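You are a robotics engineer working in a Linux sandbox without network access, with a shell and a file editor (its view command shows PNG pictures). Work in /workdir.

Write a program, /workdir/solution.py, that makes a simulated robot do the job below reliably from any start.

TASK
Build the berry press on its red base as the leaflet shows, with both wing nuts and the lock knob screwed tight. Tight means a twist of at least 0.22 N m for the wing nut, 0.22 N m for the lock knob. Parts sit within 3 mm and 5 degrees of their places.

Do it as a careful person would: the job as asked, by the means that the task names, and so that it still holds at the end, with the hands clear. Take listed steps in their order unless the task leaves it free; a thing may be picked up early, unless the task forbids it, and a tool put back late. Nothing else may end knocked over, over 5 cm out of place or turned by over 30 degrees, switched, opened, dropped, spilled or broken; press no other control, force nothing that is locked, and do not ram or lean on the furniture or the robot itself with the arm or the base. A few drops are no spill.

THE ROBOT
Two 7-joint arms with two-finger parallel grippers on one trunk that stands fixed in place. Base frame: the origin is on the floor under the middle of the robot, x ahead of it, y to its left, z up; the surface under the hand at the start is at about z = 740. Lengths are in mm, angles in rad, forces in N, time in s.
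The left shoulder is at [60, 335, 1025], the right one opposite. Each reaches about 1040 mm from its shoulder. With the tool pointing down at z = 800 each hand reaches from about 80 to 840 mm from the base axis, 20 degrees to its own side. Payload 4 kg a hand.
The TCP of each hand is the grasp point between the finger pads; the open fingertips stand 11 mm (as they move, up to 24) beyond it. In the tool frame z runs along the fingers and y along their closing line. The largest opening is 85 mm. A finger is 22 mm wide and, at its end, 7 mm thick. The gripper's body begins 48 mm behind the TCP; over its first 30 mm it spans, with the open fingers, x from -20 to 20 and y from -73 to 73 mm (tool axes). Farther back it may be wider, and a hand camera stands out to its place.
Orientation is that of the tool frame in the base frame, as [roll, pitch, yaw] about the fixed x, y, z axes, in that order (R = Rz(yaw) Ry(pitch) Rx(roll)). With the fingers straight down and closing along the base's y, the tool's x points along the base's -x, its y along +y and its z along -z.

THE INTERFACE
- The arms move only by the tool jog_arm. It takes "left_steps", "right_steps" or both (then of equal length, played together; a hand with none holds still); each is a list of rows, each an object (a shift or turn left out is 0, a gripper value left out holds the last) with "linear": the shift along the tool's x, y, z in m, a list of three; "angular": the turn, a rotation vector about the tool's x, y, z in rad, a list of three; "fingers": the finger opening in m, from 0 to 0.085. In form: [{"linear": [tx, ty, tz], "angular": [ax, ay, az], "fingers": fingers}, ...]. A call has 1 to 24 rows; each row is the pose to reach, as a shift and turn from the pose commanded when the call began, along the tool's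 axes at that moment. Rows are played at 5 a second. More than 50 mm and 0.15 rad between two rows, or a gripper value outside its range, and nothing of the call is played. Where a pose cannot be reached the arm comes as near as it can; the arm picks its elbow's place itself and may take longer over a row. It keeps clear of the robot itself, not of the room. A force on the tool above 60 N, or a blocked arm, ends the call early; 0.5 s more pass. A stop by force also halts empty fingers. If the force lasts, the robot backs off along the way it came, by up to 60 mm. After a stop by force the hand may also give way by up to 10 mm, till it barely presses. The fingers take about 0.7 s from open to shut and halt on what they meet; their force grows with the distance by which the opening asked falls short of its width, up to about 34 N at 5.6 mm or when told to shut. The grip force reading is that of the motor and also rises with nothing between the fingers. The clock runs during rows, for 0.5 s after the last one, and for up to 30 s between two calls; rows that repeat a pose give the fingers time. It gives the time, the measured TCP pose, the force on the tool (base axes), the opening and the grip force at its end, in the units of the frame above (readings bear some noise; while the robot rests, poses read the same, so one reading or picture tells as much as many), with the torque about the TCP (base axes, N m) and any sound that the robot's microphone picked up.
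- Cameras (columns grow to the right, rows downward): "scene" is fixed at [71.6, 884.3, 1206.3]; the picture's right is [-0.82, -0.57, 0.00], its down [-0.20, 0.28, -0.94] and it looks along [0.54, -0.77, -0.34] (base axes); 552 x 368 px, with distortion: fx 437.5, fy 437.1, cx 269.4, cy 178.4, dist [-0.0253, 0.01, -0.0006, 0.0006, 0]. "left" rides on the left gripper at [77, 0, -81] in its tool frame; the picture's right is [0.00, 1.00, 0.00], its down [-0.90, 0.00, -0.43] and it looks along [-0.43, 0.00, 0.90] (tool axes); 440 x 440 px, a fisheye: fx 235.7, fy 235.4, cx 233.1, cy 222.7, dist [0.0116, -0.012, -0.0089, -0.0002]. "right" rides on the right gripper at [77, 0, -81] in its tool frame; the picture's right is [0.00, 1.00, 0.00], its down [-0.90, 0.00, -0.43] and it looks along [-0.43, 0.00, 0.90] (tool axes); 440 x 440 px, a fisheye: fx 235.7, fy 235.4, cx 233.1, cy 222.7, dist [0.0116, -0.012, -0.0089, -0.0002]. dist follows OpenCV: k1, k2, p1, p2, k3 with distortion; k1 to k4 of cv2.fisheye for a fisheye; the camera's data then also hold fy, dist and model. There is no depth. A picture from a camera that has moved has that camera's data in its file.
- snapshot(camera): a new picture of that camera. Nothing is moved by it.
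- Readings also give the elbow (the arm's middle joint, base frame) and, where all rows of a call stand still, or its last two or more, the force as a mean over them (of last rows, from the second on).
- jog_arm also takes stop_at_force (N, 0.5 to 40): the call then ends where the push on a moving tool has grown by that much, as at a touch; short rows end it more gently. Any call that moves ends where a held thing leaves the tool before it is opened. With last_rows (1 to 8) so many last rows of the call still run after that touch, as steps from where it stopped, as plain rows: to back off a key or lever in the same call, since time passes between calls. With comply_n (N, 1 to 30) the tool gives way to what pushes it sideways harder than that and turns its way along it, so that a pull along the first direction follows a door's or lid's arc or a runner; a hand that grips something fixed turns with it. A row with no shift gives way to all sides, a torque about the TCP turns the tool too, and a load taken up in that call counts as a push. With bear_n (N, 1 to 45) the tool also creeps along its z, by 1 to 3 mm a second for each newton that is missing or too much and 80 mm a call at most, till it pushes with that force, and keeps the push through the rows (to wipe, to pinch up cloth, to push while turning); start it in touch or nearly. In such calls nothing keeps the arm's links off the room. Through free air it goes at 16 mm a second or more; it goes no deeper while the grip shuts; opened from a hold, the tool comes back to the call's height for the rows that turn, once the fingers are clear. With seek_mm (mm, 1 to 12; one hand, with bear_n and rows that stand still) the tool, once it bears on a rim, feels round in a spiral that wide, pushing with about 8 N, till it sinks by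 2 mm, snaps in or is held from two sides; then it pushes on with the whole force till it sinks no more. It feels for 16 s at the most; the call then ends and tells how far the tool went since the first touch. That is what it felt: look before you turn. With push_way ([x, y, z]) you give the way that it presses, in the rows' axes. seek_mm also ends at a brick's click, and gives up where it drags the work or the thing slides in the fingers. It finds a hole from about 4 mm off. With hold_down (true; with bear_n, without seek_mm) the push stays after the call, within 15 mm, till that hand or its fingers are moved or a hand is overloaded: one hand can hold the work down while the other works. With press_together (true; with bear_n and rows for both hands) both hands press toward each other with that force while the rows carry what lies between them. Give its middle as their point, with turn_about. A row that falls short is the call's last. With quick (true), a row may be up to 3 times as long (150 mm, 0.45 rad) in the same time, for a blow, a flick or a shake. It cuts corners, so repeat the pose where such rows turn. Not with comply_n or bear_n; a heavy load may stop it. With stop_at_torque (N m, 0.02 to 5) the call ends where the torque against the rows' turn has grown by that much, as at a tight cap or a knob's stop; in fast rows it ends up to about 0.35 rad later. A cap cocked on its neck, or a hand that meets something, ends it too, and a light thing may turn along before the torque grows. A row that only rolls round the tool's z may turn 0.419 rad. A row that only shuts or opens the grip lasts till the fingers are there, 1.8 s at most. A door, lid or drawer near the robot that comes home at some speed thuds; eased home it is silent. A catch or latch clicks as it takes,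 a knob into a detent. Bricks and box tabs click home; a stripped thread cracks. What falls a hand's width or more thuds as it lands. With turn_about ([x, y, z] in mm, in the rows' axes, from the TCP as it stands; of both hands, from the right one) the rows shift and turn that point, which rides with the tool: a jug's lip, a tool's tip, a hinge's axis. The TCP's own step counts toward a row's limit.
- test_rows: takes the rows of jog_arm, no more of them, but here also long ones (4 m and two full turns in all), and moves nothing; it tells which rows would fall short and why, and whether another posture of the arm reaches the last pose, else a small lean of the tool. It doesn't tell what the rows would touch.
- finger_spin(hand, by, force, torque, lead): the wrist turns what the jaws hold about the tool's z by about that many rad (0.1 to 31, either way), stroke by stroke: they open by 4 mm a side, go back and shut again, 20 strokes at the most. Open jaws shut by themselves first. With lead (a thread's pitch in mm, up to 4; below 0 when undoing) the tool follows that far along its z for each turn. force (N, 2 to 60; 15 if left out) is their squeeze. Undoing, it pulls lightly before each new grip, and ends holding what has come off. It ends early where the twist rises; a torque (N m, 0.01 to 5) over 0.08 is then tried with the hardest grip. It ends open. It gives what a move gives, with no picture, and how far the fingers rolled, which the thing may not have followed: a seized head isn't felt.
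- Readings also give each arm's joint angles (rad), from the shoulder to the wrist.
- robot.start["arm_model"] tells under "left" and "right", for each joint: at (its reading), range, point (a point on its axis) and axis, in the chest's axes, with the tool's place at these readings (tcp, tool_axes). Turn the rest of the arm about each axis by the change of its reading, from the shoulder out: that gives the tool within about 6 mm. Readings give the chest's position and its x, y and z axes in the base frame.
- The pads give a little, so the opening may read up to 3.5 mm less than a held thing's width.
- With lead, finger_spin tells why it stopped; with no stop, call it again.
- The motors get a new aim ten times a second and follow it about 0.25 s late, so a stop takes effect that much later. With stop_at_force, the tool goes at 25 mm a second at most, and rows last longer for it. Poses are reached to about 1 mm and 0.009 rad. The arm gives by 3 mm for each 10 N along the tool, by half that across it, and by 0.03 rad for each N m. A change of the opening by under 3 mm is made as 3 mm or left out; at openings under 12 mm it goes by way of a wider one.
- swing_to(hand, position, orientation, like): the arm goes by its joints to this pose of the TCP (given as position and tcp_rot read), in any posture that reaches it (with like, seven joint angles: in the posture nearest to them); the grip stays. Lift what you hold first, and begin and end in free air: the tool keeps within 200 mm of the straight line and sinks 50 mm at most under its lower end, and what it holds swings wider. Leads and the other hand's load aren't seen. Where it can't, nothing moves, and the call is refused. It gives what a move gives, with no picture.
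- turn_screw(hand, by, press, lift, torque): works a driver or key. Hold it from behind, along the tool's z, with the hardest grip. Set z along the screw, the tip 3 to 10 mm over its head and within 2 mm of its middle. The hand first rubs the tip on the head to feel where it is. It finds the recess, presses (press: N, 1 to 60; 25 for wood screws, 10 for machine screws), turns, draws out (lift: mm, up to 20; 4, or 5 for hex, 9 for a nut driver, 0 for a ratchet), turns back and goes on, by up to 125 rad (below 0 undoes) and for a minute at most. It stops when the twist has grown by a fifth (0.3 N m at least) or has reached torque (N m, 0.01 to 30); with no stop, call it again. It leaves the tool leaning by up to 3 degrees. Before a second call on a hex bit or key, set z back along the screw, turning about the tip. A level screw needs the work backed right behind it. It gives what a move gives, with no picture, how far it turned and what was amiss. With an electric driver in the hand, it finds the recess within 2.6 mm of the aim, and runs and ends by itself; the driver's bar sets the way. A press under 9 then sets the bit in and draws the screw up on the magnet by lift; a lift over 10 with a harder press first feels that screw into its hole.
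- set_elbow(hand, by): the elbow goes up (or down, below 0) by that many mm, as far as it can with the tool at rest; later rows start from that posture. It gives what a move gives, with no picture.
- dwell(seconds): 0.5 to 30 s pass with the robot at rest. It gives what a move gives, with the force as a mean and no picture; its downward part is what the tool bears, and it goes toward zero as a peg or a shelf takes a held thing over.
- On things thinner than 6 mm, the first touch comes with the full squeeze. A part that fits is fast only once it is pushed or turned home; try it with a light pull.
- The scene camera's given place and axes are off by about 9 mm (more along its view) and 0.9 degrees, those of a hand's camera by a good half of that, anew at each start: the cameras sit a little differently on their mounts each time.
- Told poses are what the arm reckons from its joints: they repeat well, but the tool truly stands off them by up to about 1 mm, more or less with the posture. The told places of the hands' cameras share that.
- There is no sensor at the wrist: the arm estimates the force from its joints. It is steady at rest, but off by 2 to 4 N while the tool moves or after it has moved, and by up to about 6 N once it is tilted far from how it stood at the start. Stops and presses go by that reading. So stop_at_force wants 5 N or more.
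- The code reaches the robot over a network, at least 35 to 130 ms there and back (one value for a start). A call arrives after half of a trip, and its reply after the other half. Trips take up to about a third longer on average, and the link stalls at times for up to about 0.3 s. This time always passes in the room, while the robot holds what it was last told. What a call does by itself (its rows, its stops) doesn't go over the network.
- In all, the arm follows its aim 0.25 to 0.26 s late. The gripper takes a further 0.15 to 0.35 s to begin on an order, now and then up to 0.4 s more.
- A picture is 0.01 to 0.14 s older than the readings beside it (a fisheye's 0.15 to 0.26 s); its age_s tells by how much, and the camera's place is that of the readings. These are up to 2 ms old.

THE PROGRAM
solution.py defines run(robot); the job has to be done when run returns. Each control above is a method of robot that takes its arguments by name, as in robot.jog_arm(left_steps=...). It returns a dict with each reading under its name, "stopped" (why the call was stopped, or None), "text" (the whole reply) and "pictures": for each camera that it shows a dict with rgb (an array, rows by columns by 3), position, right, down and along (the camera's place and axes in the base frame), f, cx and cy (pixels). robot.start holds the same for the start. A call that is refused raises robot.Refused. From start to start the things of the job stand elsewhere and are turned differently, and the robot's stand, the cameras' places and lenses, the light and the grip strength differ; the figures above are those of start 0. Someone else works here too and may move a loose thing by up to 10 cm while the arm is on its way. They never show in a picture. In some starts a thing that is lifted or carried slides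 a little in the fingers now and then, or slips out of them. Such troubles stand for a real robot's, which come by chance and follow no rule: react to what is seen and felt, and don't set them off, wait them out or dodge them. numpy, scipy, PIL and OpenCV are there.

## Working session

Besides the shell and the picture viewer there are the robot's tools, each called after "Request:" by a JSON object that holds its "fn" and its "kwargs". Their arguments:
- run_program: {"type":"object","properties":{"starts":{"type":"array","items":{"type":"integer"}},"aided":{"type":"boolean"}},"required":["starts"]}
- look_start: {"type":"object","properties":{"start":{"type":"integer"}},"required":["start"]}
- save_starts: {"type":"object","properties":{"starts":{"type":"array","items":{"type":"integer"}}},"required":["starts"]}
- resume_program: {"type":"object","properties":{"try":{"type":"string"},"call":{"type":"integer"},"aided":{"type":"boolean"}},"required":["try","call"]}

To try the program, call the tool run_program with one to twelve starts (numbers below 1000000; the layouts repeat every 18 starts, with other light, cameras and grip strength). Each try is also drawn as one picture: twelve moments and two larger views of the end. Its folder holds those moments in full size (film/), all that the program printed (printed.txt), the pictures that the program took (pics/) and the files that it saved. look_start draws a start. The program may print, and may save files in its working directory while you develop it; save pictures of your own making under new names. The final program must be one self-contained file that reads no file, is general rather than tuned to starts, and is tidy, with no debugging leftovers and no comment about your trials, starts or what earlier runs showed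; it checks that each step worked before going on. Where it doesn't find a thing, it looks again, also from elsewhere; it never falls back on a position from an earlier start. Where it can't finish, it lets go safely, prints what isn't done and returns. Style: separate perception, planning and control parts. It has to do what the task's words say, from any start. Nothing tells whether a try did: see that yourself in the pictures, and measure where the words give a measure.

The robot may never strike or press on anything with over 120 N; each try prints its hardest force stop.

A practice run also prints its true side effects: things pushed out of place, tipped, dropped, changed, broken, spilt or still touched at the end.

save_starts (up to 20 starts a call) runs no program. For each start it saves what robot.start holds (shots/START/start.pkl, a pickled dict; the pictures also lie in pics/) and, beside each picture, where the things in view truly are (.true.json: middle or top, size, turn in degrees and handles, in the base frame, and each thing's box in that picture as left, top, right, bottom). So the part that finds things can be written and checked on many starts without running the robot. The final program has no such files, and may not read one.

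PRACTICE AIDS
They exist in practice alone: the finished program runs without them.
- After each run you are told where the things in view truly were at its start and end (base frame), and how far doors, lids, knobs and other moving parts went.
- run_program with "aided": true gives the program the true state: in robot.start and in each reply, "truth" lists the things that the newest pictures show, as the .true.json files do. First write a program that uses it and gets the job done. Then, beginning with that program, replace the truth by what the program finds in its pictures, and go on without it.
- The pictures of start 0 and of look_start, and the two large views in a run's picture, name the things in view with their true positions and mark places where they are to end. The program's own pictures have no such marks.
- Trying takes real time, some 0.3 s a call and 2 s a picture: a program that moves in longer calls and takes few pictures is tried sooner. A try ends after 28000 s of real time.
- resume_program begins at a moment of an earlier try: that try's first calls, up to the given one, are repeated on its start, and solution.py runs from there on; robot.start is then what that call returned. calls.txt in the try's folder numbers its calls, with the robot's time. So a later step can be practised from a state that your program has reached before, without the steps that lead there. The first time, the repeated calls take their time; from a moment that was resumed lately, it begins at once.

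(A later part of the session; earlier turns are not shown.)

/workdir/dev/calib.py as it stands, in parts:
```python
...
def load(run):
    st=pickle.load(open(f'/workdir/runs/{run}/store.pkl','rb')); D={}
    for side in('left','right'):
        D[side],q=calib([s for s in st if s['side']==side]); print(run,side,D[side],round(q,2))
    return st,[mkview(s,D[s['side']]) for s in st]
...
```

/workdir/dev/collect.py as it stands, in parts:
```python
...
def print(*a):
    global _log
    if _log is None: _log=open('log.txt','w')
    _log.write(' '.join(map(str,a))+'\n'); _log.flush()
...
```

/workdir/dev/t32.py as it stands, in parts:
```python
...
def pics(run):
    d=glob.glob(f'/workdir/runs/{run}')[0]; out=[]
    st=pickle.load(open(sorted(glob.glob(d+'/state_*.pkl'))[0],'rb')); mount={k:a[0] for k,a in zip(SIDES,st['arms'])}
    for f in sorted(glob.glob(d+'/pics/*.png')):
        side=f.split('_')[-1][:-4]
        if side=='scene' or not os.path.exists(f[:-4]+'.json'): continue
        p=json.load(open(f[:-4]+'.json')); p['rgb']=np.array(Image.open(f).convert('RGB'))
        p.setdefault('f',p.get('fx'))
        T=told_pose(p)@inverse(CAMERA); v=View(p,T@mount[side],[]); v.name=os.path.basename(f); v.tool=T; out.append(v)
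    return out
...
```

Request:
{"fn": "run_program", "kwargs": {"starts": [4014,4015,4016,4017,4018,4019,4020,4021,4022,4023,4024,4025]}}

```text
start 4014: the program ran to its end; ended at 1638 s after 924 calls; force stops 0; side effects: none; picture: runs/019_start4014/film.png
truly, at the start (base frame, mm): berry press base middle [619.0, 11.0, 849.0], turned -88.0 degrees; oak stave middle [621.0, 185.0, 746.0], turned 109.0 degrees; oak stave middle [579.0, 440.0, 746.0], turned 46.0 degrees; oak stave middle [458.0, 89.0, 746.0], turned -40.0 degrees; oak stave middle [780.0, 59.0, 746.0], turned 141.0 degrees; oak stave middle [660.0, 477.0, 797.0], turned -85.0 degrees; oak stave middle [728.0, 405.0, 751.0], turned -90.0 degrees; oak stave middle [823.0, 216.0, 746.0], turned 47.0 degrees; oak stave middle [888.0, 408.0, 746.0], turned -43.0 degrees; basket hoop middle [514.0, 274.0, 751.0], turned -76.0 degrees; sieve sleeve middle [767.0, -182.0, 802.0], turned 173.0 degrees; wooden plunger middle [833.0, -310.0, 804.0], turned -80.0 degrees; press crossbar middle [516.0, -372.0, 789.0], turned 71.0 degrees; press handle middle [628.0, -238.0, 749.0], turned -82.0 degrees; wing nut middle [725.0, -383.0, 749.0], turned 160.0 degrees; wing nut middle [755.0, -456.0, 749.0], turned 52.0 degrees
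truly, at the end (base frame, mm): berry press base middle [619.0, 11.0, 849.0], turned -88.0 degrees; oak stave middle [669.0, 53.0, 837.0], turned -133.0 degrees; oak stave middle [591.0, -30.0, 837.0], turned 47.0 degrees; oak stave middle [629.0, 69.0, 837.0], turned -88.0 degrees; oak stave middle [687.0, 13.0, 837.0], turned 2.0 degrees; oak stave middle [632.0, -45.0, 837.0], turned -89.0 degrees; oak stave middle [573.0, 10.0, 837.0], turned 2.0 degrees; oak stave middle [671.0, -27.0, 837.0], turned -44.0 degrees; oak stave middle [589.0, 51.0, 837.0], turned -44.0 degrees; basket hoop middle [629.0, 13.0, 886.0], turned 1.0 degrees; sieve sleeve middle [629.0, 11.0, 842.0], turned -168.0 degrees; wooden plunger middle [629.0, 11.0, 844.0], turned -47.0 degrees; press crossbar middle [630.0, 12.0, 963.0], turned -88.0 degrees; press handle middle [630.0, 11.0, 993.0], turned -88.0 degrees; wing nut middle [627.0, 118.0, 958.0], turned 91.0 degrees; wing nut middle [633.0, -94.0, 958.0], turned 17.0 degrees

start 4015: the program ran to its end; ended at 1689 s after 905 calls; force stops 0; side effects: none; picture: runs/019_start4015/film.png
truly, at the start (base frame, mm): berry press base middle [628.0, 1.0, 849.0], turned 0.0 degrees; oak stave middle [430.0, 110.0, 746.0], turned -19.0 degrees; oak stave middle [592.0, 162.0, 746.0], turned 98.0 degrees; oak stave middle [466.0, 455.0, 746.0], turned -45.0 degrees; oak stave middle [558.0, 229.0, 769.0], turned 179.0 degrees; oak stave middle [785.0, 186.0, 746.0], turned 125.0 degrees; oak stave middle [775.0, 441.0, 746.0], turned -149.0 degrees; oak stave middle [623.0, 539.0, 746.0], turned 49.0 degrees; oak stave middle [593.0, 418.0, 746.0], turned 85.0 degrees; basket hoop middle [527.0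, 283.0, 751.0], turned -91.0 degrees; sieve sleeve middle [751.0, -161.0, 802.0], turned 92.0 degrees; wooden plunger middle [839.0, -323.0, 804.0], turned 46.0 degrees; press crossbar middle [470.0, -217.0, 797.0], turned -89.0 degrees; press handle middle [604.0, -235.0, 749.0], turned -62.0 degrees; wing nut middle [727.0, -352.0, 749.0], turned -25.0 degrees; wing nut middle [589.0, -379.0, 749.0], turned 122.0 degrees
truly, at the end (base frame, mm): berry press base middle [628.0, 1.0, 849.0], turned 0.0 degrees; oak stave middle [571.0, 13.0, 837.0], turned 0.0 degrees; oak stave middle [668.0, -27.0, 837.0], turned -45.0 degrees; oak stave middle [628.0, -44.0, 837.0], turned 90.0 degrees; oak stave middle [627.0, 70.0, 837.0], turned -90.0 degrees; oak stave middle [668.0, 53.0, 837.0], turned 45.0 degrees; oak stave middle [587.0, -28.0, 837.0], turned 45.0 degrees; oak stave middle [587.0, 53.0, 837.0], turned -44.0 degrees; oak stave middle [685.0, 13.0, 837.0], turned -180.0 degrees; basket hoop middle [628.0, 13.0, 886.0], turned 104.0 degrees; sieve sleeve middle [628.0, 13.0, 842.0], turned 122.0 degrees; wooden plunger middle [628.0, 13.0, 844.0], turned 74.0 degrees; press crossbar middle [628.0, 13.0, 963.0], turned -180.0 degrees; press handle middle [628.0, 14.0, 993.0], turned 180.0 degrees; wing nut middle [522.0, 12.0, 958.0], turned 159.0 degrees; wing nut middle [734.0, 14.0, 958.0], turned 78.0 degrees

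start 4016: the program ran to its end; ended at 1587 s after 887 calls; force stops 0; side effects: none; picture: runs/019_start4016/film.png
truly, at the start (base frame, mm): berry press base middle [614.0, 20.0, 849.0], turned -90.0 degrees; oak stave middle [419.0, 325.0, 746.0], turned -33.0 degrees; oak stave middle [489.0, 454.0, 746.0], turned -27.0 degrees; oak stave middle [406.0, 127.0, 746.0], turned -1.0 degrees; oak stave middle [592.0, 420.0, 746.0], turned 47.0 degrees; oak stave middle [831.0, 389.0, 746.0], turned 163.0 degrees; oak stave middle [625.0, 568.0, 746.0], turned 92.0 degrees; oak stave middle [475.0, 144.0, 746.0], turned -107.0 degrees; oak stave middle [493.0, 374.0, 746.0], turned -66.0 degrees; basket hoop middle [520.0, 270.0, 751.0], turned -90.0 degrees; sieve sleeve middle [783.0, -80.0, 802.0], turned 93.0 degrees; wooden plunger middle [763.0, -339.0, 804.0], turned 49.0 degrees; press crossbar middle [452.0, -395.0, 797.0], turned 92.0 degrees; press handle middle [620.0, -199.0, 749.0], turned -83.0 degrees; wing nut middle [613.0, -329.0, 749.0], turned 34.0 degrees; wing nut middle [541.0, -339.0, 749.0], turned -148.0 degrees
truly, at the end (base frame, mm): berry press base middle [613.0, 20.0, 849.0], turned -90.0 degrees; oak stave middle [568.0, 20.0, 837.0], turned 0.0 degrees; oak stave middle [585.0, -20.0, 837.0], turned 45.0 degrees; oak stave middle [625.0, -37.0, 837.0], turned 90.0 degrees; oak stave middle [665.0, 60.0, 837.0], turned 45.0 degrees; oak stave middle [665.0, -20.0, 837.0], turned 135.0 degrees; oak stave middle [625.0, 77.0, 837.0], turned 90.0 degrees; oak stave middle [682.0, 20.0, 837.0], turned 0.0 degrees; oak stave middle [584.0, 60.0, 837.0], turned -45.0 degrees; basket hoop middle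 [625.0, 20.0, 886.0], turned 75.0 degrees; sieve sleeve middle [625.0, 19.0, 842.0], turned 100.0 degrees; wooden plunger middle [625.0, 20.0, 844.0], turned 76.0 degrees; press crossbar middle [624.0, 19.0, 963.0], turned -90.0 degrees; press handle middle [624.0, 19.0, 993.0], turned -90.0 degrees; wing nut middle [625.0, 126.0, 958.0], turned 84.0 degrees; wing nut middle [625.0, -86.0, 958.0], turned 136.0 degrees

start 4017: the program ran to its end; ended at 2002 s after 987 calls; force stops 0; side effects: none; picture: runs/019_start4017/film.png
truly, at the start (base frame, mm): berry press base middle [613.0, -30.0, 849.0], turned -90.0 degrees; oak stave middle [604.0, 462.0, 746.0], turned 118.0 degrees; oak stave middle [490.0, 353.0, 746.0], turned 74.0 degrees; oak stave middle [439.0, 43.0, 746.0], turned 108.0 degrees; oak stave middle [850.0, 302.0, 746.0], turned 160.0 degrees; oak stave middle [754.0, 46.0, 746.0], turned -139.0 degrees; oak stave middle [659.0, 135.0, 751.0], turned 90.0 degrees; oak stave middle [740.0, -47.0, 746.0], turned -126.0 degrees; oak stave middle [487.0, -27.0, 746.0], turned 141.0 degrees; basket hoop middle [507.0, 198.0, 751.0], turned 90.0 degrees; sieve sleeve middle [869.0, -280.0, 802.0], turned -156.0 degrees; wooden plunger middle [720.0, -406.0, 804.0], turned -106.0 degrees; press crossbar middle [493.0, -312.0, 799.0], turned -88.0 degrees; press handle middle [582.0, -241.0, 749.0], turned -90.0 degrees; wing nut middle [700.0, -237.0, 749.0], turned -33.0 degrees; wing nut middle [640.0, -314.0, 749.0], turned -31.0 degrees
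truly, at the end (base frame, mm): berry press base middle [613.0, -30.0, 849.0], turned -90.0 degrees; oak stave middle [585.0, -70.0, 837.0], turned 45.0 degrees; oak stave middle [625.0, 27.0, 837.0], turned -90.0 degrees; oak stave middle [665.0, 10.0, 837.0], turned 45.0 degrees; oak stave middle [625.0, -88.0, 837.0], turned 90.0 degrees; oak stave middle [682.0, -31.0, 837.0], turned 0.0 degrees; oak stave middle [585.0, 10.0, 837.0], turned -45.0 degrees; oak stave middle [568.0, -30.0, 837.0], turned 0.0 degrees; basket hoop middle [625.0, -30.0, 886.0], turned 19.0 degrees; sieve sleeve middle [625.0, -30.0, 842.0], turned -106.0 degrees; wooden plunger middle [624.0, -30.0, 844.0], turned -66.0 degrees; press crossbar middle [625.0, -30.0, 963.0], turned 90.0 degrees; press handle middle [582.0, -241.0, 749.0], turned -90.0 degrees; wing nut middle [625.0, -136.0, 958.0], turned 33.0 degrees; wing nut middle [727.0, -26.0, 752.0], turned 164.0 degrees; lock knob middle [814.0, 399.0, 754.0], turned 46.0 degrees
Stopped: a wing nut could not be fitted. Not done: 1 x wing nut, 1 x handle, 1 x lock knob

start 4018: the program ran to its end; ended at 2537 s after 1403 calls; force stops 0; side effects: none; picture: runs/019_start4018/film.png
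truly, at the start (base frame, mm): berry press base middle [659.0, -105.0, 849.0], turned -95.0 degrees; oak stave middle [656.0, 321.0, 746.0], turned 141.0 degrees; oak stave middle [439.0, 24.0, 746.0], turned -56.0 degrees; oak stave middle [488.0, 403.0, 746.0], turned -138.0 degrees; oak stave middle [755.0, 41.0, 746.0], turned -72.0 degrees; oak stave middle [584.0, 389.0, 746.0], turned -10.0 degrees; oak stave middle [832.0, 199.0, 746.0], turned 82.0 degrees; oak stave middle [771.0, 361.0, 746.0], turned -108.0 degrees; oak stave middle [696.0, 76.0, 746.0], turned 97.0 degrees; basket hoop middle [502.0, 182.0, 751.0], turned -89.0 degrees; sieve sleeve middle [643.0, -334.0, 802.0], turned 100.0 degrees; wooden plunger middle [557.0, -485.0, 804.0], turned -84.0 degrees; press crossbar middle [449.0, -269.0, 792.0], turned -80.0 degrees; press handle middle [554.0, -586.0, 749.0], turned -169.0 degrees; wing nut middle [546.0, -355.0, 749.0], turned -61.0 degrees; wing nut middle [781.0, -359.0, 749.0], turned -83.0 degrees
truly, at the end (base frame, mm): berry press base middle [659.0, -104.0, 849.0], turned -95.0 degrees; oak stave middle [634.0, -62.0, 837.0], turned -50.0 degrees; oak stave middle [614.0, -101.0, 838.0], turned -5.0 degrees; oak stave middle [727.0, -111.0, 837.0], turned -5.0 degrees; oak stave middle [713.0, -69.0, 837.0], turned -140.0 degrees; oak stave middle [675.0, -49.0, 837.0], turned -95.0 degrees; basket hoop middle [673.0, -104.0, 887.0], turned -80.0 degrees; sieve sleeve middle [670.0, -106.0, 842.0], turned -177.0 degrees; press crossbar middle [669.0, -105.0, 963.0], turned -95.0 degrees; press handle middle [669.0, -105.0, 993.0], turned 85.0 degrees; wing nut middle [680.0, 0.0, 958.0], turned 40.0 degrees; lock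 knob middle [506.0, 47.0, 753.0], turned -180.0 degrees
Stopped: a lock knob is nowhere to be seen. Not done: 1 x lock knob

start 4019: the program ran to its end; ended at 1511 s after 840 calls; force stops 0; side effects: none; picture: runs/019_start4019/film.png
truly, at the start (base frame, mm): berry press base middle [574.0, -16.0, 849.0], turned 177.0 degrees; oak stave middle [699.0, 173.0, 746.0], turned 40.0 degrees; oak stave middle [744.0, 42.0, 746.0], turned 18.0 degrees; oak stave middle [632.0, 448.0, 746.0], turned -83.0 degrees; oak stave middle [876.0, 248.0, 746.0], turned 27.0 degrees; oak stave middle [583.0, 330.0, 760.0], turned 36.0 degrees; oak stave middle [723.0, 117.0, 746.0], turned -119.0 degrees; oak stave middle [618.0, 182.0, 746.0], turned 83.0 degrees; oak stave middle [746.0, -102.0, 746.0], turned 146.0 degrees; basket hoop middle [497.0, 269.0, 751.0], turned 171.0 degrees; sieve sleeve middle [762.0, -242.0, 802.0], turned 116.0 degrees; wooden plunger middle [666.0, -468.0, 804.0], turned -99.0 degrees; press crossbar middle [449.0, -275.0, 799.0], turned -82.0 degrees; press handle middle [631.0, -214.0, 749.0], turned -108.0 degrees; wing nut middle [655.0, -336.0, 749.0], turned 16.0 degrees; wing nut middle [536.0, -332.0, 749.0], turned 149.0 degrees
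truly, at the end (base frame, mm): berry press base middle [574.0, -16.0, 849.0], turned 177.0 degrees; oak stave middle [531.0, -66.0, 837.0], turned 42.0 degrees; oak stave middle [576.0, 29.0, 837.0], turned -93.0 degrees; oak stave middle [616.0, 10.0, 837.0], turned 42.0 degrees; oak stave middle [612.0, -70.0, 837.0], turned 132.0 degrees; oak stave middle [630.0, -31.0, 837.0], turned 177.0 degrees; oak stave middle [517.0, -25.0, 837.0], turned -3.0 degrees; oak stave middle [535.0, 14.0, 837.0], turned -48.0 degrees; oak stave middle [571.0, -84.0, 837.0], turned 87.0 degrees; basket hoop middle [574.0, -28.0, 886.0], turned -147.0 degrees; sieve sleeve middle [573.0, -28.0, 842.0], turned 149.0 degrees; wooden plunger middle [573.0, -27.0, 844.0], turned -26.0 degrees; press crossbar middle [573.0, -28.0, 963.0], turned 177.0 degrees; press handle middle [573.0, -28.0, 993.0], turned -3.0 degrees; wing nut middle [679.0, -33.0, 958.0], turned 125.0 degrees; wing nut middle [468.0, -23.0, 958.0], turned 152.0 degrees

start 4020: the program ran to its end; ended at 2208 s after 1239 calls; force stops 0; side effects: none; picture: runs/019_start4020/film.png
truly, at the start (base frame, mm): berry press base middle [664.0, -64.0, 849.0], turned 15.0 degrees; oak stave middle [851.0, 290.0, 746.0], turned -44.0 degrees; oak stave middle [554.0, 164.0, 763.0], turned 6.0 degrees; oak stave middle [718.0, 372.0, 746.0], turned 138.0 degrees; oak stave middle [623.0, 320.0, 797.0], turned -93.0 degrees; oak stave middle [542.0, 457.0, 746.0], turned 56.0 degrees; oak stave middle [830.0, 160.0, 746.0], turned -80.0 degrees; oak stave middle [756.0, 341.0, 754.0], turned -44.0 degrees; oak stave middle [813.0, 179.0, 758.0], turned 95.0 degrees; basket hoop middle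 [521.0, 159.0, 751.0], turned -94.0 degrees; sieve sleeve middle [721.0, -288.0, 802.0], turned -167.0 degrees; wooden plunger middle [778.0, -413.0, 804.0], turned -163.0 degrees; press crossbar middle [459.0, -246.0, 793.0], turned -99.0 degrees; press handle middle [592.0, -300.0, 749.0], turned 108.0 degrees; wing nut middle [540.0, -493.0, 749.0], turned -14.0 degrees; wing nut middle [726.0, -500.0, 749.0], turned -1.0 degrees
truly, at the end (base frame, mm): berry press base middle [667.0, -61.0, 849.0], turned 11.0 degrees; oak stave middle [721.0, -39.0, 837.0], turned -169.0 degrees; oak stave middle [712.0, -82.0, 837.0], turned -34.0 degrees; oak stave middle [618.0, -18.0, 837.0], turned -34.0 degrees; oak stave middle [654.0, 6.0, 837.0], turned -79.0 degrees; oak stave middle [609.0, -61.0, 837.0], turned -169.0 degrees; oak stave middle [697.0, -2.0, 837.0], turned 56.0 degrees; basket hoop middle [664.0, -50.0, 886.0], turned -98.0 degrees; sieve sleeve middle [665.0, -50.0, 842.0], turned -171.0 degrees; wooden plunger middle [666.0, -50.0, 844.0], turned -137.0 degrees; press crossbar middle [665.0, -49.0, 963.0], turned -169.0 degrees; press handle middle [591.0, -300.0, 749.0], turned 109.0 degrees; wing nut middle [561.0, -70.0, 958.0], turned 49.0 degrees; wing nut middle [769.0, -29.0, 958.0], turned 120.0 degrees; lock knob middle [583.0, 279.0, 754.0], turned -82.0 degrees
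Stopped: a wing nut is nowhere to be seen. Not done: 1 x wing nut, 1 x handle, 1 x lock knob

start 4021: the program ran to its end; ended at 1807 s after 992 calls; force stops 0; side effects: none; picture: runs/019_start4021/film.png
truly, at the start (base frame, mm): berry press base middle [614.0, 70.0, 849.0], turned -90.0 degrees; oak stave middle [649.0, 521.0, 746.0], turned 120.0 degrees; oak stave middle [760.0, 219.0, 760.0], turned -67.0 degrees; oak stave middle [702.0, 509.0, 746.0], turned -55.0 degrees; oak stave middle [560.0, 416.0, 758.0], turned 88.0 degrees; oak stave middle [743.0, 228.0, 751.0], turned 113.0 degrees; oak stave middle [433.0, 185.0, 746.0], turned -11.0 degrees; oak stave middle [800.0, 49.0, 746.0], turned -159.0 degrees; oak stave middle [457.0, 549.0, 746.0], turned -155.0 degrees; basket hoop middle [512.0, 312.0, 751.0], turned -91.0 degrees; sieve sleeve middle [710.0, -144.0, 802.0], turned -11.0 degrees; wooden plunger middle [699.0, -288.0, 804.0], turned 122.0 degrees; press crossbar middle [518.0, -232.0, 799.0], turned -92.0 degrees; press handle middle [813.0, -186.0, 749.0], turned 81.0 degrees; wing nut middle [446.0, -27.0, 749.0], turned 166.0 degrees; wing nut middle [583.0, -196.0, 749.0], turned 115.0 degrees
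truly, at the end (base frame, mm): berry press base middle [614.0, 70.0, 849.0], turned -90.0 degrees; oak stave middle [585.0, 110.0, 837.0], turned -45.0 degrees; oak stave middle [625.0, 127.0, 837.0], turned 90.0 degrees; oak stave middle [665.0, 110.0, 837.0], turned 45.0 degrees; oak stave middle [625.0, 13.0, 837.0], turned -90.0 degrees; oak stave middle [665.0, 29.0, 837.0], turned 135.0 degrees; oak stave middle [568.0, 70.0, 837.0], turned 0.0 degrees; oak stave middle [682.0, 70.0, 837.0], turned 0.0 degrees; oak stave middle [585.0, 29.0, 837.0], turned 45.0 degrees; basket hoop middle [625.0, 70.0, 886.0], turned 179.0 degrees; sieve sleeve middle [625.0, 70.0, 842.0], turned -18.0 degrees; wooden plunger middle [627.0, 69.0, 844.0], turned 151.0 degrees; press crossbar middle [626.0, 70.0, 963.0], turned 90.0 degrees; press handle middle [626.0, 69.0, 993.0], turned 90.0 degrees; wing nut middle [625.0, 176.0, 958.0], turned 81.0 degrees; wing nut middle [625.0, -36.0, 958.0], turned 138.0 degrees

start 4022: the program ran to its end; ended at 1684 s after 953 calls; force stops 0; side effects: none; picture: runs/019_start4022/film.png
truly, at the start (base frame, mm): berry press base middle [664.0, 70.0, 849.0], turned -90.0 degrees; oak stave middle [481.0, 499.0, 746.0], turned 61.0 degrees; oak stave middle [828.0, 488.0, 746.0], turned 157.0 degrees; oak stave middle [672.0, 330.0, 797.0], turned -161.0 degrees; oak stave middle [672.0, 241.0, 746.0], turned -96.0 degrees; oak stave middle [488.0, 424.0, 797.0], turned 45.0 degrees; oak stave middle [489.0, 175.0, 746.0], turned -130.0 degrees; oak stave middle [723.0, 515.0, 746.0], turned 94.0 degrees; oak stave middle [841.0, -82.0, 746.0], turned 151.0 degrees; basket hoop middle [570.0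, 320.0, 751.0], turned -90.0 degrees; sieve sleeve middle [680.0, -158.0, 802.0], turned 19.0 degrees; wooden plunger middle [919.0, -238.0, 804.0], turned 157.0 degrees; press crossbar middle [717.0, -371.0, 789.0], turned 177.0 degrees; press handle middle [514.0, 17.0, 749.0], turned -73.0 degrees; wing nut middle [581.0, -147.0, 749.0], turned 94.0 degrees; wing nut middle [600.0, -294.0, 749.0], turned 146.0 degrees
truly, at the end (base frame, mm): berry press base middle [664.0, 70.0, 849.0], turned -90.0 degrees; oak stave middle [618.0, 70.0, 837.0], turned 1.0 degrees; oak stave middle [715.0, 110.0, 837.0], turned -135.0 degrees; oak stave middle [635.0, 30.0, 837.0], turned -135.0 degrees; oak stave middle [732.0, 70.0, 837.0], turned 0.0 degrees; oak stave middle [634.0, 110.0, 837.0], turned 135.0 degrees; oak stave middle [675.0, 13.0, 837.0], turned 90.0 degrees; oak stave middle [675.0, 127.0, 837.0], turned -91.0 degrees; oak stave middle [715.0, 29.0, 837.0], turned -45.0 degrees; basket hoop middle [674.0, 69.0, 886.0], turned -16.0 degrees; sieve sleeve middle [675.0, 69.0, 842.0], turned 46.0 degrees; wooden plunger middle [675.0, 69.0, 844.0], turned -176.0 degrees; press crossbar middle [675.0, 69.0, 963.0], turned -90.0 degrees; press handle middle [675.0, 70.0, 993.0], turned -89.0 degrees; wing nut middle [675.0, -36.0, 958.0], turned 60.0 degrees; wing nut middle [675.0, 176.0, 958.0], turned 90.0 degrees

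start 4023: the program ran to its end; ended at 1674 s after 887 calls; force stops 0; side effects: none; picture: runs/019_start4023/film.png
truly, at the start (base frame, mm): berry press base middle [675.0, 88.0, 849.0], turned -179.0 degrees; oak stave middle [490.0, 480.0, 746.0], turned 84.0 degrees; oak stave middle [577.0, 547.0, 746.0], turned -1.0 degrees; oak stave middle [491.0, 55.0, 746.0], turned 167.0 degrees; oak stave middle [653.0, 400.0, 797.0], turned 69.0 degrees; oak stave middle [558.0, 409.0, 746.0], turned -116.0 degrees; oak stave middle [612.0, 443.0, 746.0], turned 26.0 degrees; oak stave middle [844.0, 311.0, 746.0], turned 3.0 degrees; oak stave middle [757.0, 279.0, 778.0], turned 9.0 degrees; basket hoop middle [468.0, 294.0, 751.0], turned -106.0 degrees; sieve sleeve middle [662.0, -196.0, 802.0], turned 93.0 degrees; wooden plunger middle [632.0, -372.0, 804.0], turned 93.0 degrees; press crossbar middle [475.0, -253.0, 799.0], turned -84.0 degrees; press handle middle [549.0, -163.0, 749.0], turned 88.0 degrees; wing nut middle [486.0, -88.0, 749.0], turned 14.0 degrees; wing nut middle [699.0, -86.0, 749.0], turned -41.0 degrees
truly, at the end (base frame, mm): berry press base middle [675.0, 88.0, 849.0], turned -179.0 degrees; oak stave middle [732.0, 77.0, 837.0], turned -179.0 degrees; oak stave middle [716.0, 36.0, 837.0], turned 136.0 degrees; oak stave middle [715.0, 117.0, 837.0], turned 46.0 degrees; oak stave middle [635.0, 116.0, 837.0], turned 136.0 degrees; oak stave middle [636.0, 35.0, 837.0], turned 46.0 degrees; oak stave middle [619.0, 75.0, 837.0], turned 1.0 degrees; oak stave middle [675.0, 133.0, 837.0], turned -89.0 degrees; oak stave middle [676.0, 19.0, 837.0], turned 91.0 degrees; basket hoop middle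 [675.0, 76.0, 886.0], turned 135.0 degrees; sieve sleeve middle [675.0, 77.0, 842.0], turned 143.0 degrees; wooden plunger middle [675.0, 78.0, 844.0], turned 124.0 degrees; press crossbar middle [676.0, 76.0, 963.0], turned 1.0 degrees; press handle middle [676.0, 76.0, 993.0], turned -179.0 degrees; wing nut middle [569.0, 75.0, 958.0], turned -7.0 degrees; wing nut middle [781.0, 78.0, 958.0], turned 112.0 degrees

start 4024: the program ran to its end; ended at 1638 s after 896 calls; force stops 0; side effects: none; picture: runs/019_start4024/film.png
truly, at the start (base frame, mm): berry press base middle [429.0, -514.0, 849.0], turned -43.0 degrees; oak stave middle [880.0, -241.0, 797.0], turned 127.0 degrees; oak stave middle [774.0, -272.0, 751.0], turned -70.0 degrees; oak stave middle [680.0, -91.0, 746.0], turned -29.0 degrees; oak stave middle [798.0, -506.0, 746.0], turned 103.0 degrees; oak stave middle [604.0, -348.0, 746.0], turned -96.0 degrees; oak stave middle [466.0, -332.0, 746.0], turned -29.0 degrees; oak stave middle [646.0, -563.0, 746.0], turned 93.0 degrees; oak stave middle [907.0, -383.0, 746.0], turned -127.0 degrees; basket hoop middle [577.0, -253.0, 751.0], turned 57.0 degrees; sieve sleeve middle [365.0, -716.0, 802.0], turned -157.0 degrees; wooden plunger middle [383.0, -903.0, 804.0], turned -144.0 degrees; press crossbar middle [125.0, -777.0, 755.0], turned -153.0 degrees; press handle middle [562.0, -673.0, 749.0], turned -171.0 degrees; wing nut middle [465.0, -810.0, 749.0], turned -63.0 degrees; wing nut middle [193.0, -893.0, 749.0], turned 169.0 degrees
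truly, at the end (base frame, mm): berry press base middle [429.0, -515.0, 849.0], turned -43.0 degrees; oak stave middle [478.0, -545.0, 837.0], turned 137.0 degrees; oak stave middle [494.0, -504.0, 837.0], turned 2.0 degrees; oak stave middle [439.0, -563.0, 837.0], turned 92.0 degrees; oak stave middle [476.0, -465.0, 837.0], turned -133.0 degrees; oak stave middle [380.0, -508.0, 837.0], turned -178.0 degrees; oak stave middle [397.0, -548.0, 838.0], turned 47.0 degrees; oak stave middle [435.0, -449.0, 838.0], turned -88.0 degrees; oak stave middle [395.0, -467.0, 837.0], turned -43.0 degrees; basket hoop middle [436.0, -506.0, 887.0], turned 74.0 degrees; sieve sleeve middle [438.0, -506.0, 842.0], turned -20.0 degrees; wooden plunger middle [438.0, -504.0, 844.0], turned -109.0 degrees; press crossbar middle [396.0, -474.0, 914.0], turned 25.0 degrees; press handle middle [562.0, -673.0, 749.0], turned -171.0 degrees; wing nut middle [465.0, -810.0, 749.0], turned -63.0 degrees; wing nut middle [193.0, -893.0, 749.0], turned 169.0 degrees
Stopped: a crossbar is nowhere to be seen. Not done: 1 x crossbar, 2 x wing nut, 1 x handle, 1 x lock knob

start 4025: the program ran to its end; ended at 1934 s after 1009 calls; force stops 0; side effects: none; picture: runs/019_start4025/film.png
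truly, at the start (base frame, mm): berry press base middle [675.0, -90.0, 849.0], turned -86.0 degrees; oak stave middle [615.0, 244.0, 746.0], turned -4.0 degrees; oak stave middle [620.0, 88.0, 746.0], turned -11.0 degrees; oak stave middle [859.0, 317.0, 746.0], turned 148.0 degrees; oak stave middle [579.0, 333.0, 746.0], turned -165.0 degrees; oak stave middle [477.0, 346.0, 746.0], turned -176.0 degrees; oak stave middle [472.0, 280.0, 746.0], turned 12.0 degrees; oak stave middle [786.0, 231.0, 768.0], turned 0.0 degrees; oak stave middle [657.0, 319.0, 752.0], turned -135.0 degrees; basket hoop middle [498.0, 161.0, 751.0], turned -5.0 degrees; sieve sleeve middle [789.0, -339.0, 802.0], turned -52.0 degrees; wooden plunger middle [556.0, -562.0, 804.0], turned -131.0 degrees; press crossbar middle [414.0, -413.0, 789.0], turned -93.0 degrees; press handle middle [531.0, -123.0, 749.0], turned 89.0 degrees; wing nut middle [400.0, -152.0, 749.0], turned -98.0 degrees; wing nut middle [635.0, -264.0, 749.0], turned 6.0 degrees
truly, at the end (base frame, mm): berry press base middle [675.0, -90.0, 849.0], turned -86.0 degrees; oak stave middle [683.0, -32.0, 837.0], turned -86.0 degrees; oak stave middle [644.0, -52.0, 837.0], turned -41.0 degrees; oak stave middle [649.0, -132.0, 837.0], turned 49.0 degrees; oak stave middle [690.0, -146.0, 837.0], turned 94.0 degrees; oak stave middle [630.0, -93.0, 837.0], turned -176.0 degrees; oak stave middle [725.0, -47.0, 837.0], turned -131.0 degrees; basket hoop middle [686.0, -89.0, 886.0], turned -46.0 degrees; sieve sleeve middle [687.0, -90.0, 842.0], turned -65.0 degrees; wooden plunger middle [688.0, -89.0, 844.0], turned -82.0 degrees; press crossbar middle [688.0, -89.0, 963.0], turned 93.0 degrees; press handle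 middle [687.0, -89.0, 993.0], turned 93.0 degrees; wing nut middle [680.0, 16.0, 958.0], turned 5.0 degrees; wing nut middle [693.0, -195.0, 958.0], turned 115.0 degrees; lock knob middle [688.0, -89.0, 1017.0], turned 40.0 degrees
```

View /workdir/runs/019_start4017/film.png

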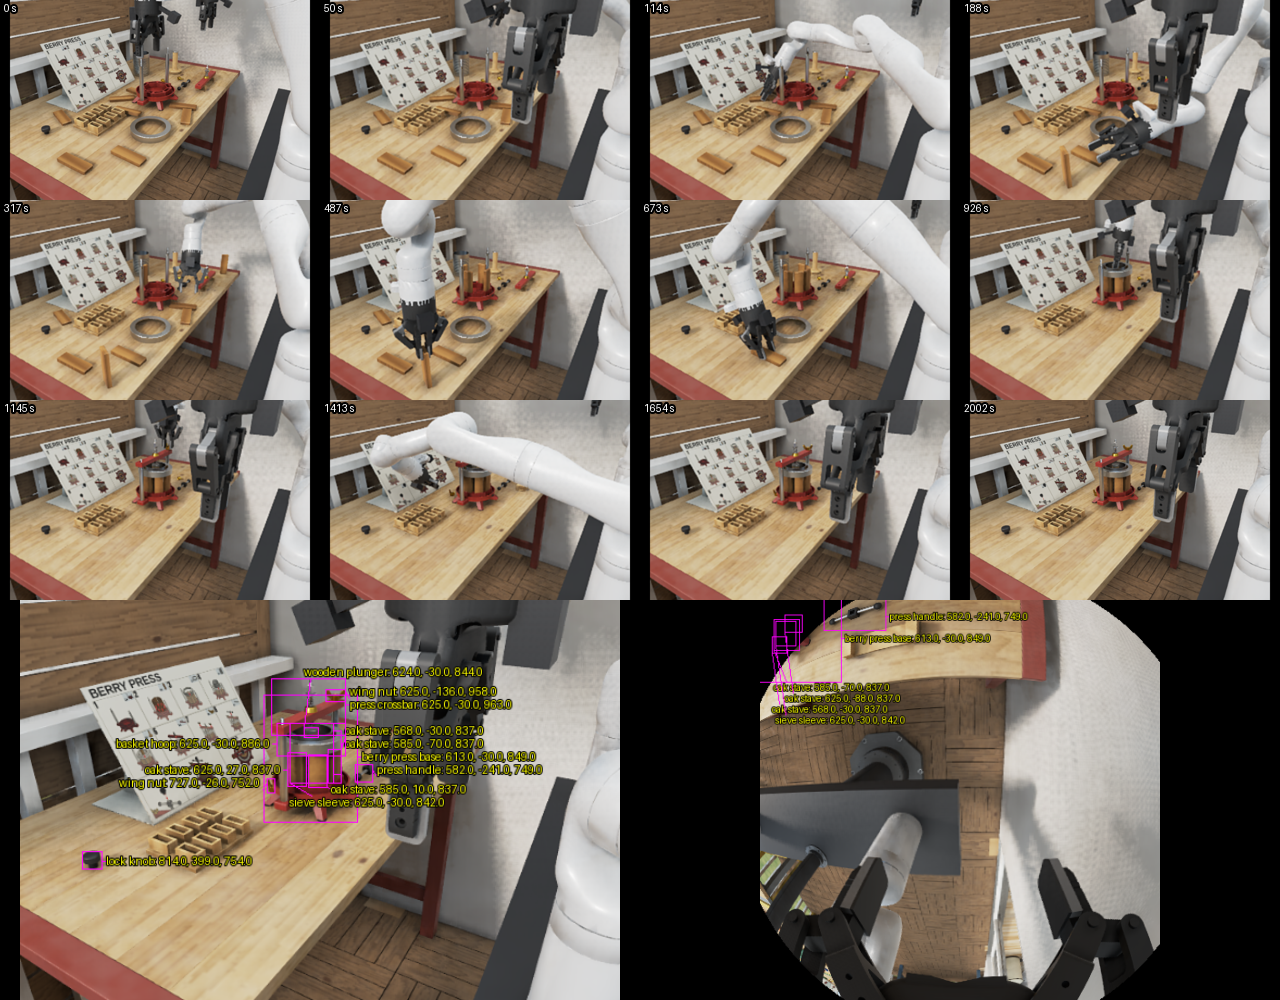

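```bash
cd /workdir/runs/019_start4017 && ls && ls pics | wc -l && ls pics | head -5 && head -20 calls.txt | cut -c1-300 && cat pics/$(ls pics | grep json | sed -n 5p) | head -c 1500; df -h /workdir | tail -1
```

```text
calls.txt
film
film.png
pics
printed.txt
solution.py
388
000_left.json
000_left.png
000_right.json
000_right.png
000_scene.json
1 4.3 s jog_arm
2 7.4 s jog_arm
3 12.1 s jog_arm
4 13.2 s dwell
5 13.4 s snapshot
6 15.4 s jog_arm
7 16.6 s dwell
8 16.7 s snapshot
9 18.8 s jog_arm
10 19.9 s dwell
11 20.1 s snapshot
12 22.8 s jog_arm
13 24.0 s dwell
14 24.1 s snapshot
15 27.4 s jog_arm
16 30.6 s jog_arm
17 31.7 s dwell
18 31.9 s snapshot
19 34.9 s jog_arm
20 36.1 s dwell
{"position": [809.9, 415.6, 1105.0], "right": [0.0135, -0.9999, 0.0064], "down": [-0.9947, -0.0129, 0.1019], "along": [-0.1018, -0.0078, -0.9948], "f": 235.7, "cx": 233.1, "cy": 222.7, "fy": 235.4, "dist": [0.0116, -0.012, -0.0089, -0.0002], "model": "fisheye", "age_s": 0.206}/dev/vda        252G   16G   66G  20% /
```

```bash
cd /workdir && cat > dev/cs.py <<'EOF'
# contact sheet of a clean run: python3 dev/cs.py RUN t0 t1 [size] [cols]
import sys,glob,json,cv2,numpy as np,os
run=glob.glob(f'/workdir/runs/*{sys.argv[1]}*'); run=sorted(run)[-1] if not os.path.isdir(sys.argv[1]) else sys.argv[1]
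t0,t1=float(sys.argv[2]),float(sys.argv[3]); S=int(sys.argv[4]) if len(sys.argv)>4 else 260; C=int(sys.argv[5]) if len(sys.argv)>5 else 6
snaps=[(int(l.split()[0]),float(l.split()[1])) for l in open(run+'/calls.txt') if 'snapshot' in l]
pics=sorted(p for p in glob.glob(run+'/pics/*.png') if not os.path.basename(p).startswith('000'))
print(run,len(snaps),len(pics))
ims=[]
for (n,t),p in zip(snaps,pics):
    if t0<=t<=t1:
        im=cv2.resize(cv2.imread(p),(S,S),interpolation=cv2.INTER_AREA); j=json.load(open(p[:-3]+'json'))
        for k,s in enumerate([f'{os.path.basename(p)[:5]} c{n} {t:.0f}s',str([round(v) for v in j['position']])]):
            cv2.putText(im,s,(2,12+13*k),0,.42,(0,0,0),3); cv2.putText(im,s,(2,12+13*k),0,.42,(0,255,255),1)
        ims.append(im)
print(len(ims))
ims+= [ims[0]*0]*(-len(ims)%C)
cv2.imwrite('/workdir/view/cs.png',np.vstack([np.hstack(ims[i:i+C]) for i in range(0,len(ims),C)]))
EOF
python3 dev/cs.py 019_start4017 1000 1500 260 6
```

```text
/workdir/runs/019_start4017 191 191
31
```

View /workdir/view/cs.png

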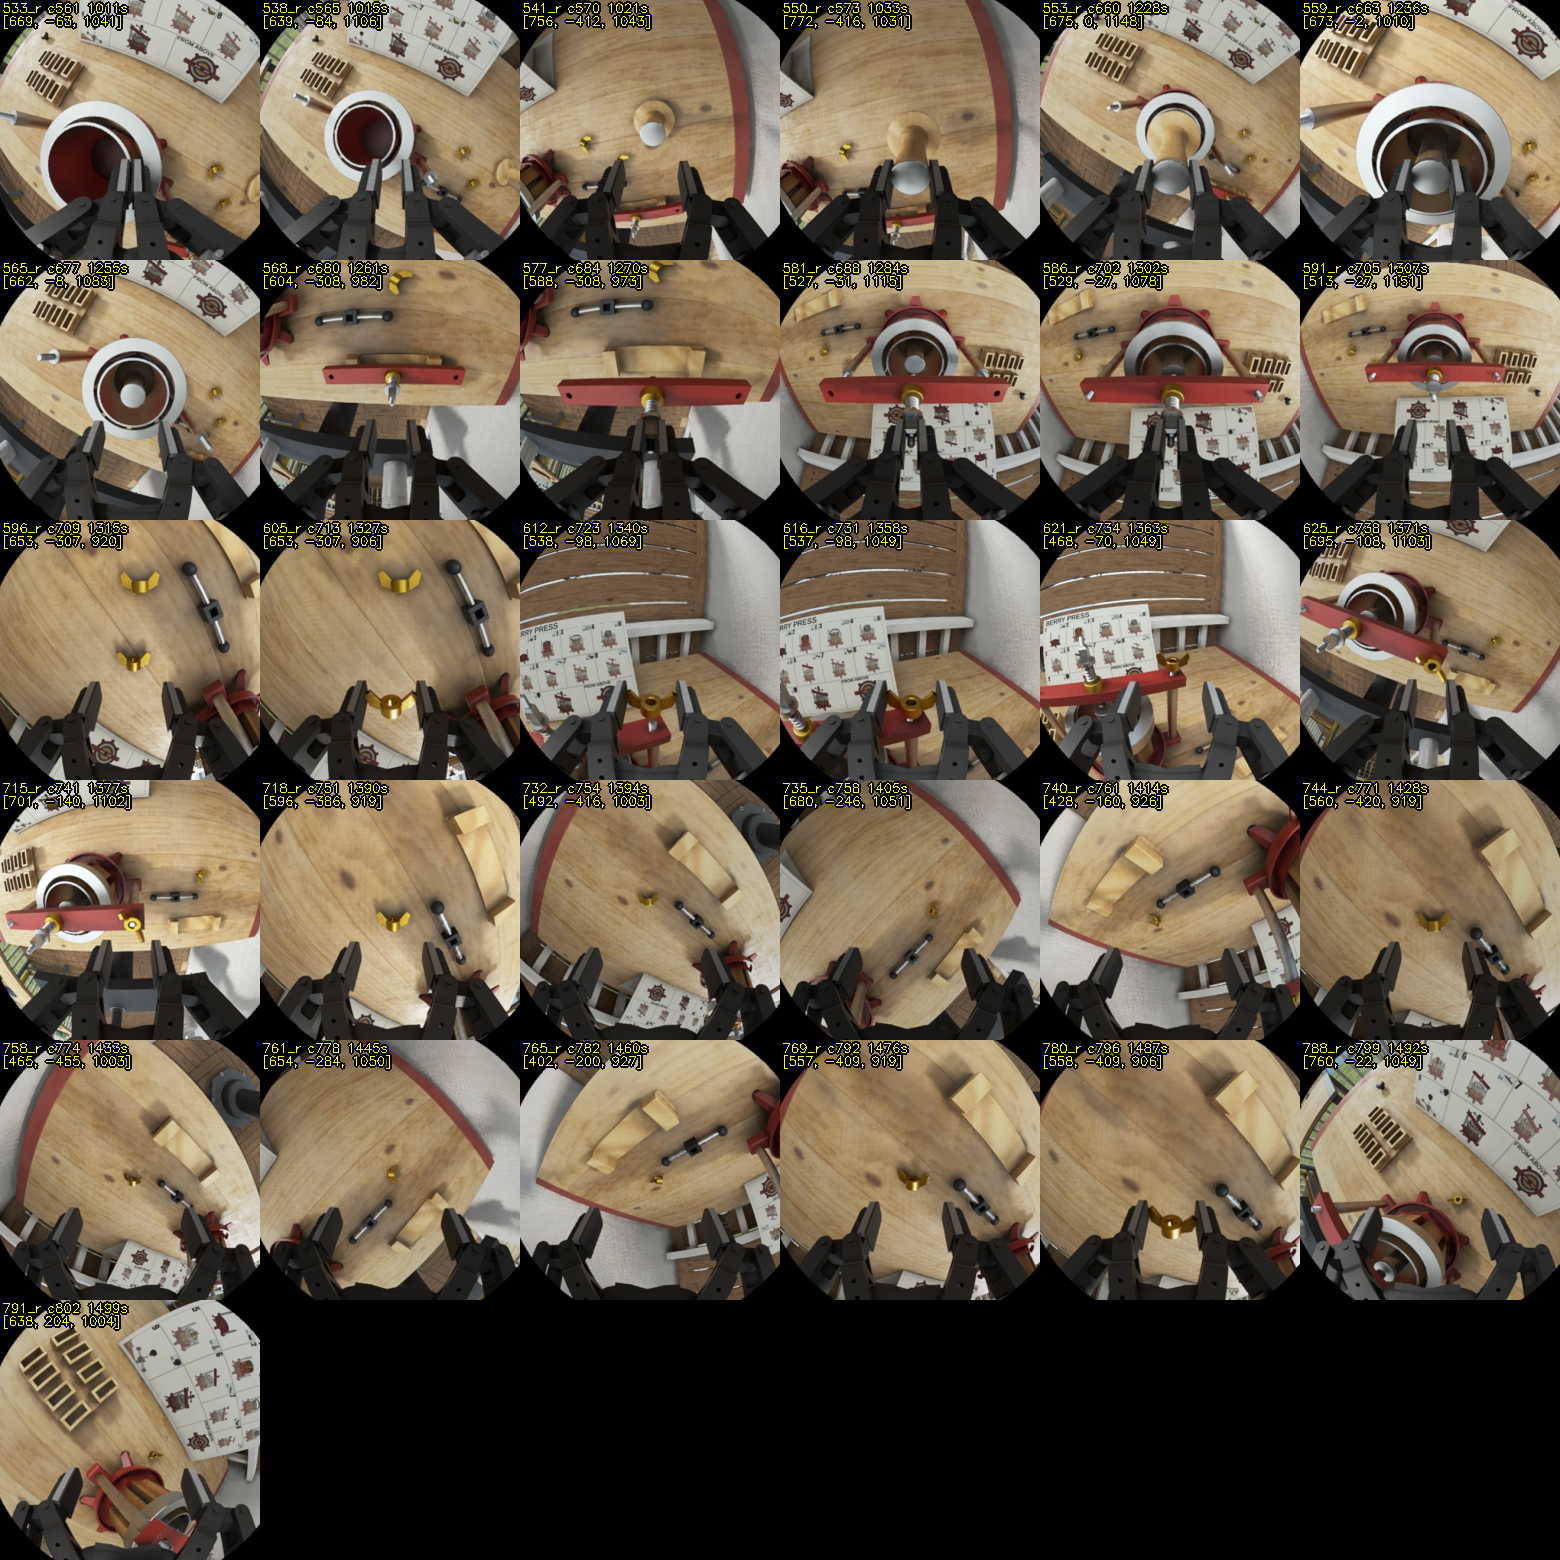

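```bash
cd /workdir && cat > dev/cs.py <<'EOF'
# contact sheet of a clean run: python3 dev/cs.py RUN call0 call1 [size] [cols]
import sys,glob,json,cv2,numpy as np,os
run=sorted(glob.glob(f'/workdir/runs/*{sys.argv[1]}*'))[-1]
t0,t1=float(sys.argv[2]),float(sys.argv[3]); S=int(sys.argv[4]) if len(sys.argv)>4 else 260; C=int(sys.argv[5]) if len(sys.argv)>5 else 6
T={int(l.split()[0]):float(l.split()[1]) for l in open(run+'/calls.txt')}
pics=sorted((int(os.path.basename(p).split('_')[0]),p) for p in glob.glob(run+'/pics/*.png'))
ims=[]
for n,p in pics:
    if t0<=n<=t1:
        im=cv2.resize(cv2.imread(p),(S,S),interpolation=cv2.INTER_AREA); j=json.load(open(p[:-3]+'json'))
        for k,s in enumerate([f'{os.path.basename(p)[:-8]} {T.get(n,0):.0f}s',str([round(v) for v in j['position']])]):
            cv2.putText(im,s,(2,12+13*k),0,.42,(0,0,0),3); cv2.putText(im,s,(2,12+13*k),0,.42,(0,255,255),1)
        ims.append(im)
print(run,len(ims))
ims+= [ims[0]*0]*(-len(ims)%C)
cv2.imwrite('/workdir/view/cs.png',np.vstack([np.hstack(ims[i:i+C]) for i in range(0,len(ims),C)]))
EOF
python3 dev/cs.py 019_start4017 786 880 260 6; sed -n 778,830p runs/019_start4017/calls.txt | tr '\n' ';'
```

```text
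/workdir/runs/019_start4017 21
778 1445.3 s snapshot;779 1453.1 s jog_arm;780 1458.8 s jog_arm;781 1460.0 s dwell;782 1460.1 s snapshot;783 1461.1 s jog_arm;784 1463.3 s jog_arm;785 1465.1 s jog_arm;786 1466.9 s jog_arm;787 1468.7 s jog_arm;788 1470.1 s jog_arm;789 1471.3 s jog_arm;790 1474.5 s jog_arm;791 1475.6 s dwell;792 1475.7 s snapshot;793 1481.0 s jog_arm;794 1485.8 s jog_arm;795 1486.9 s dwell;796 1487.1 s snapshot;797 1490.2 s jog_arm;798 1491.4 s dwell;799 1491.5 s snapshot;800 1497.4 s jog_arm;801 1498.5 s dwell;802 1498.7 s snapshot;803 1503.9 s jog_arm;804 1509.5 s jog_arm;805 1510.7 s dwell;806 1510.8 s snapshot;807 1516.6 s jog_arm;808 1520.5 s jog_arm;809 1521.6 s dwell;810 1521.8 s snapshot;811 1527.6 s jog_arm;812 1528.8 s dwell;813 1528.9 s snapshot;814 1533.4 s jog_arm;815 1539.1 s jog_arm;816 1540.2 s dwell;817 1540.4 s snapshot;818 1546.2 s jog_arm;819 1550.2 s jog_arm;820 1551.4 s dwell;821 1551.5 s snapshot;822 1557.1 s jog_arm;823 1558.3 s dwell;824 1558.4 s snapshot;825 1563.0 s jog_arm;826 1568.7 s jog_arm;827 1569.8 s dwell;828 1570.0 s snapshot;829 1575.7 s jog_arm;830 1580.3 s jog_arm;
```

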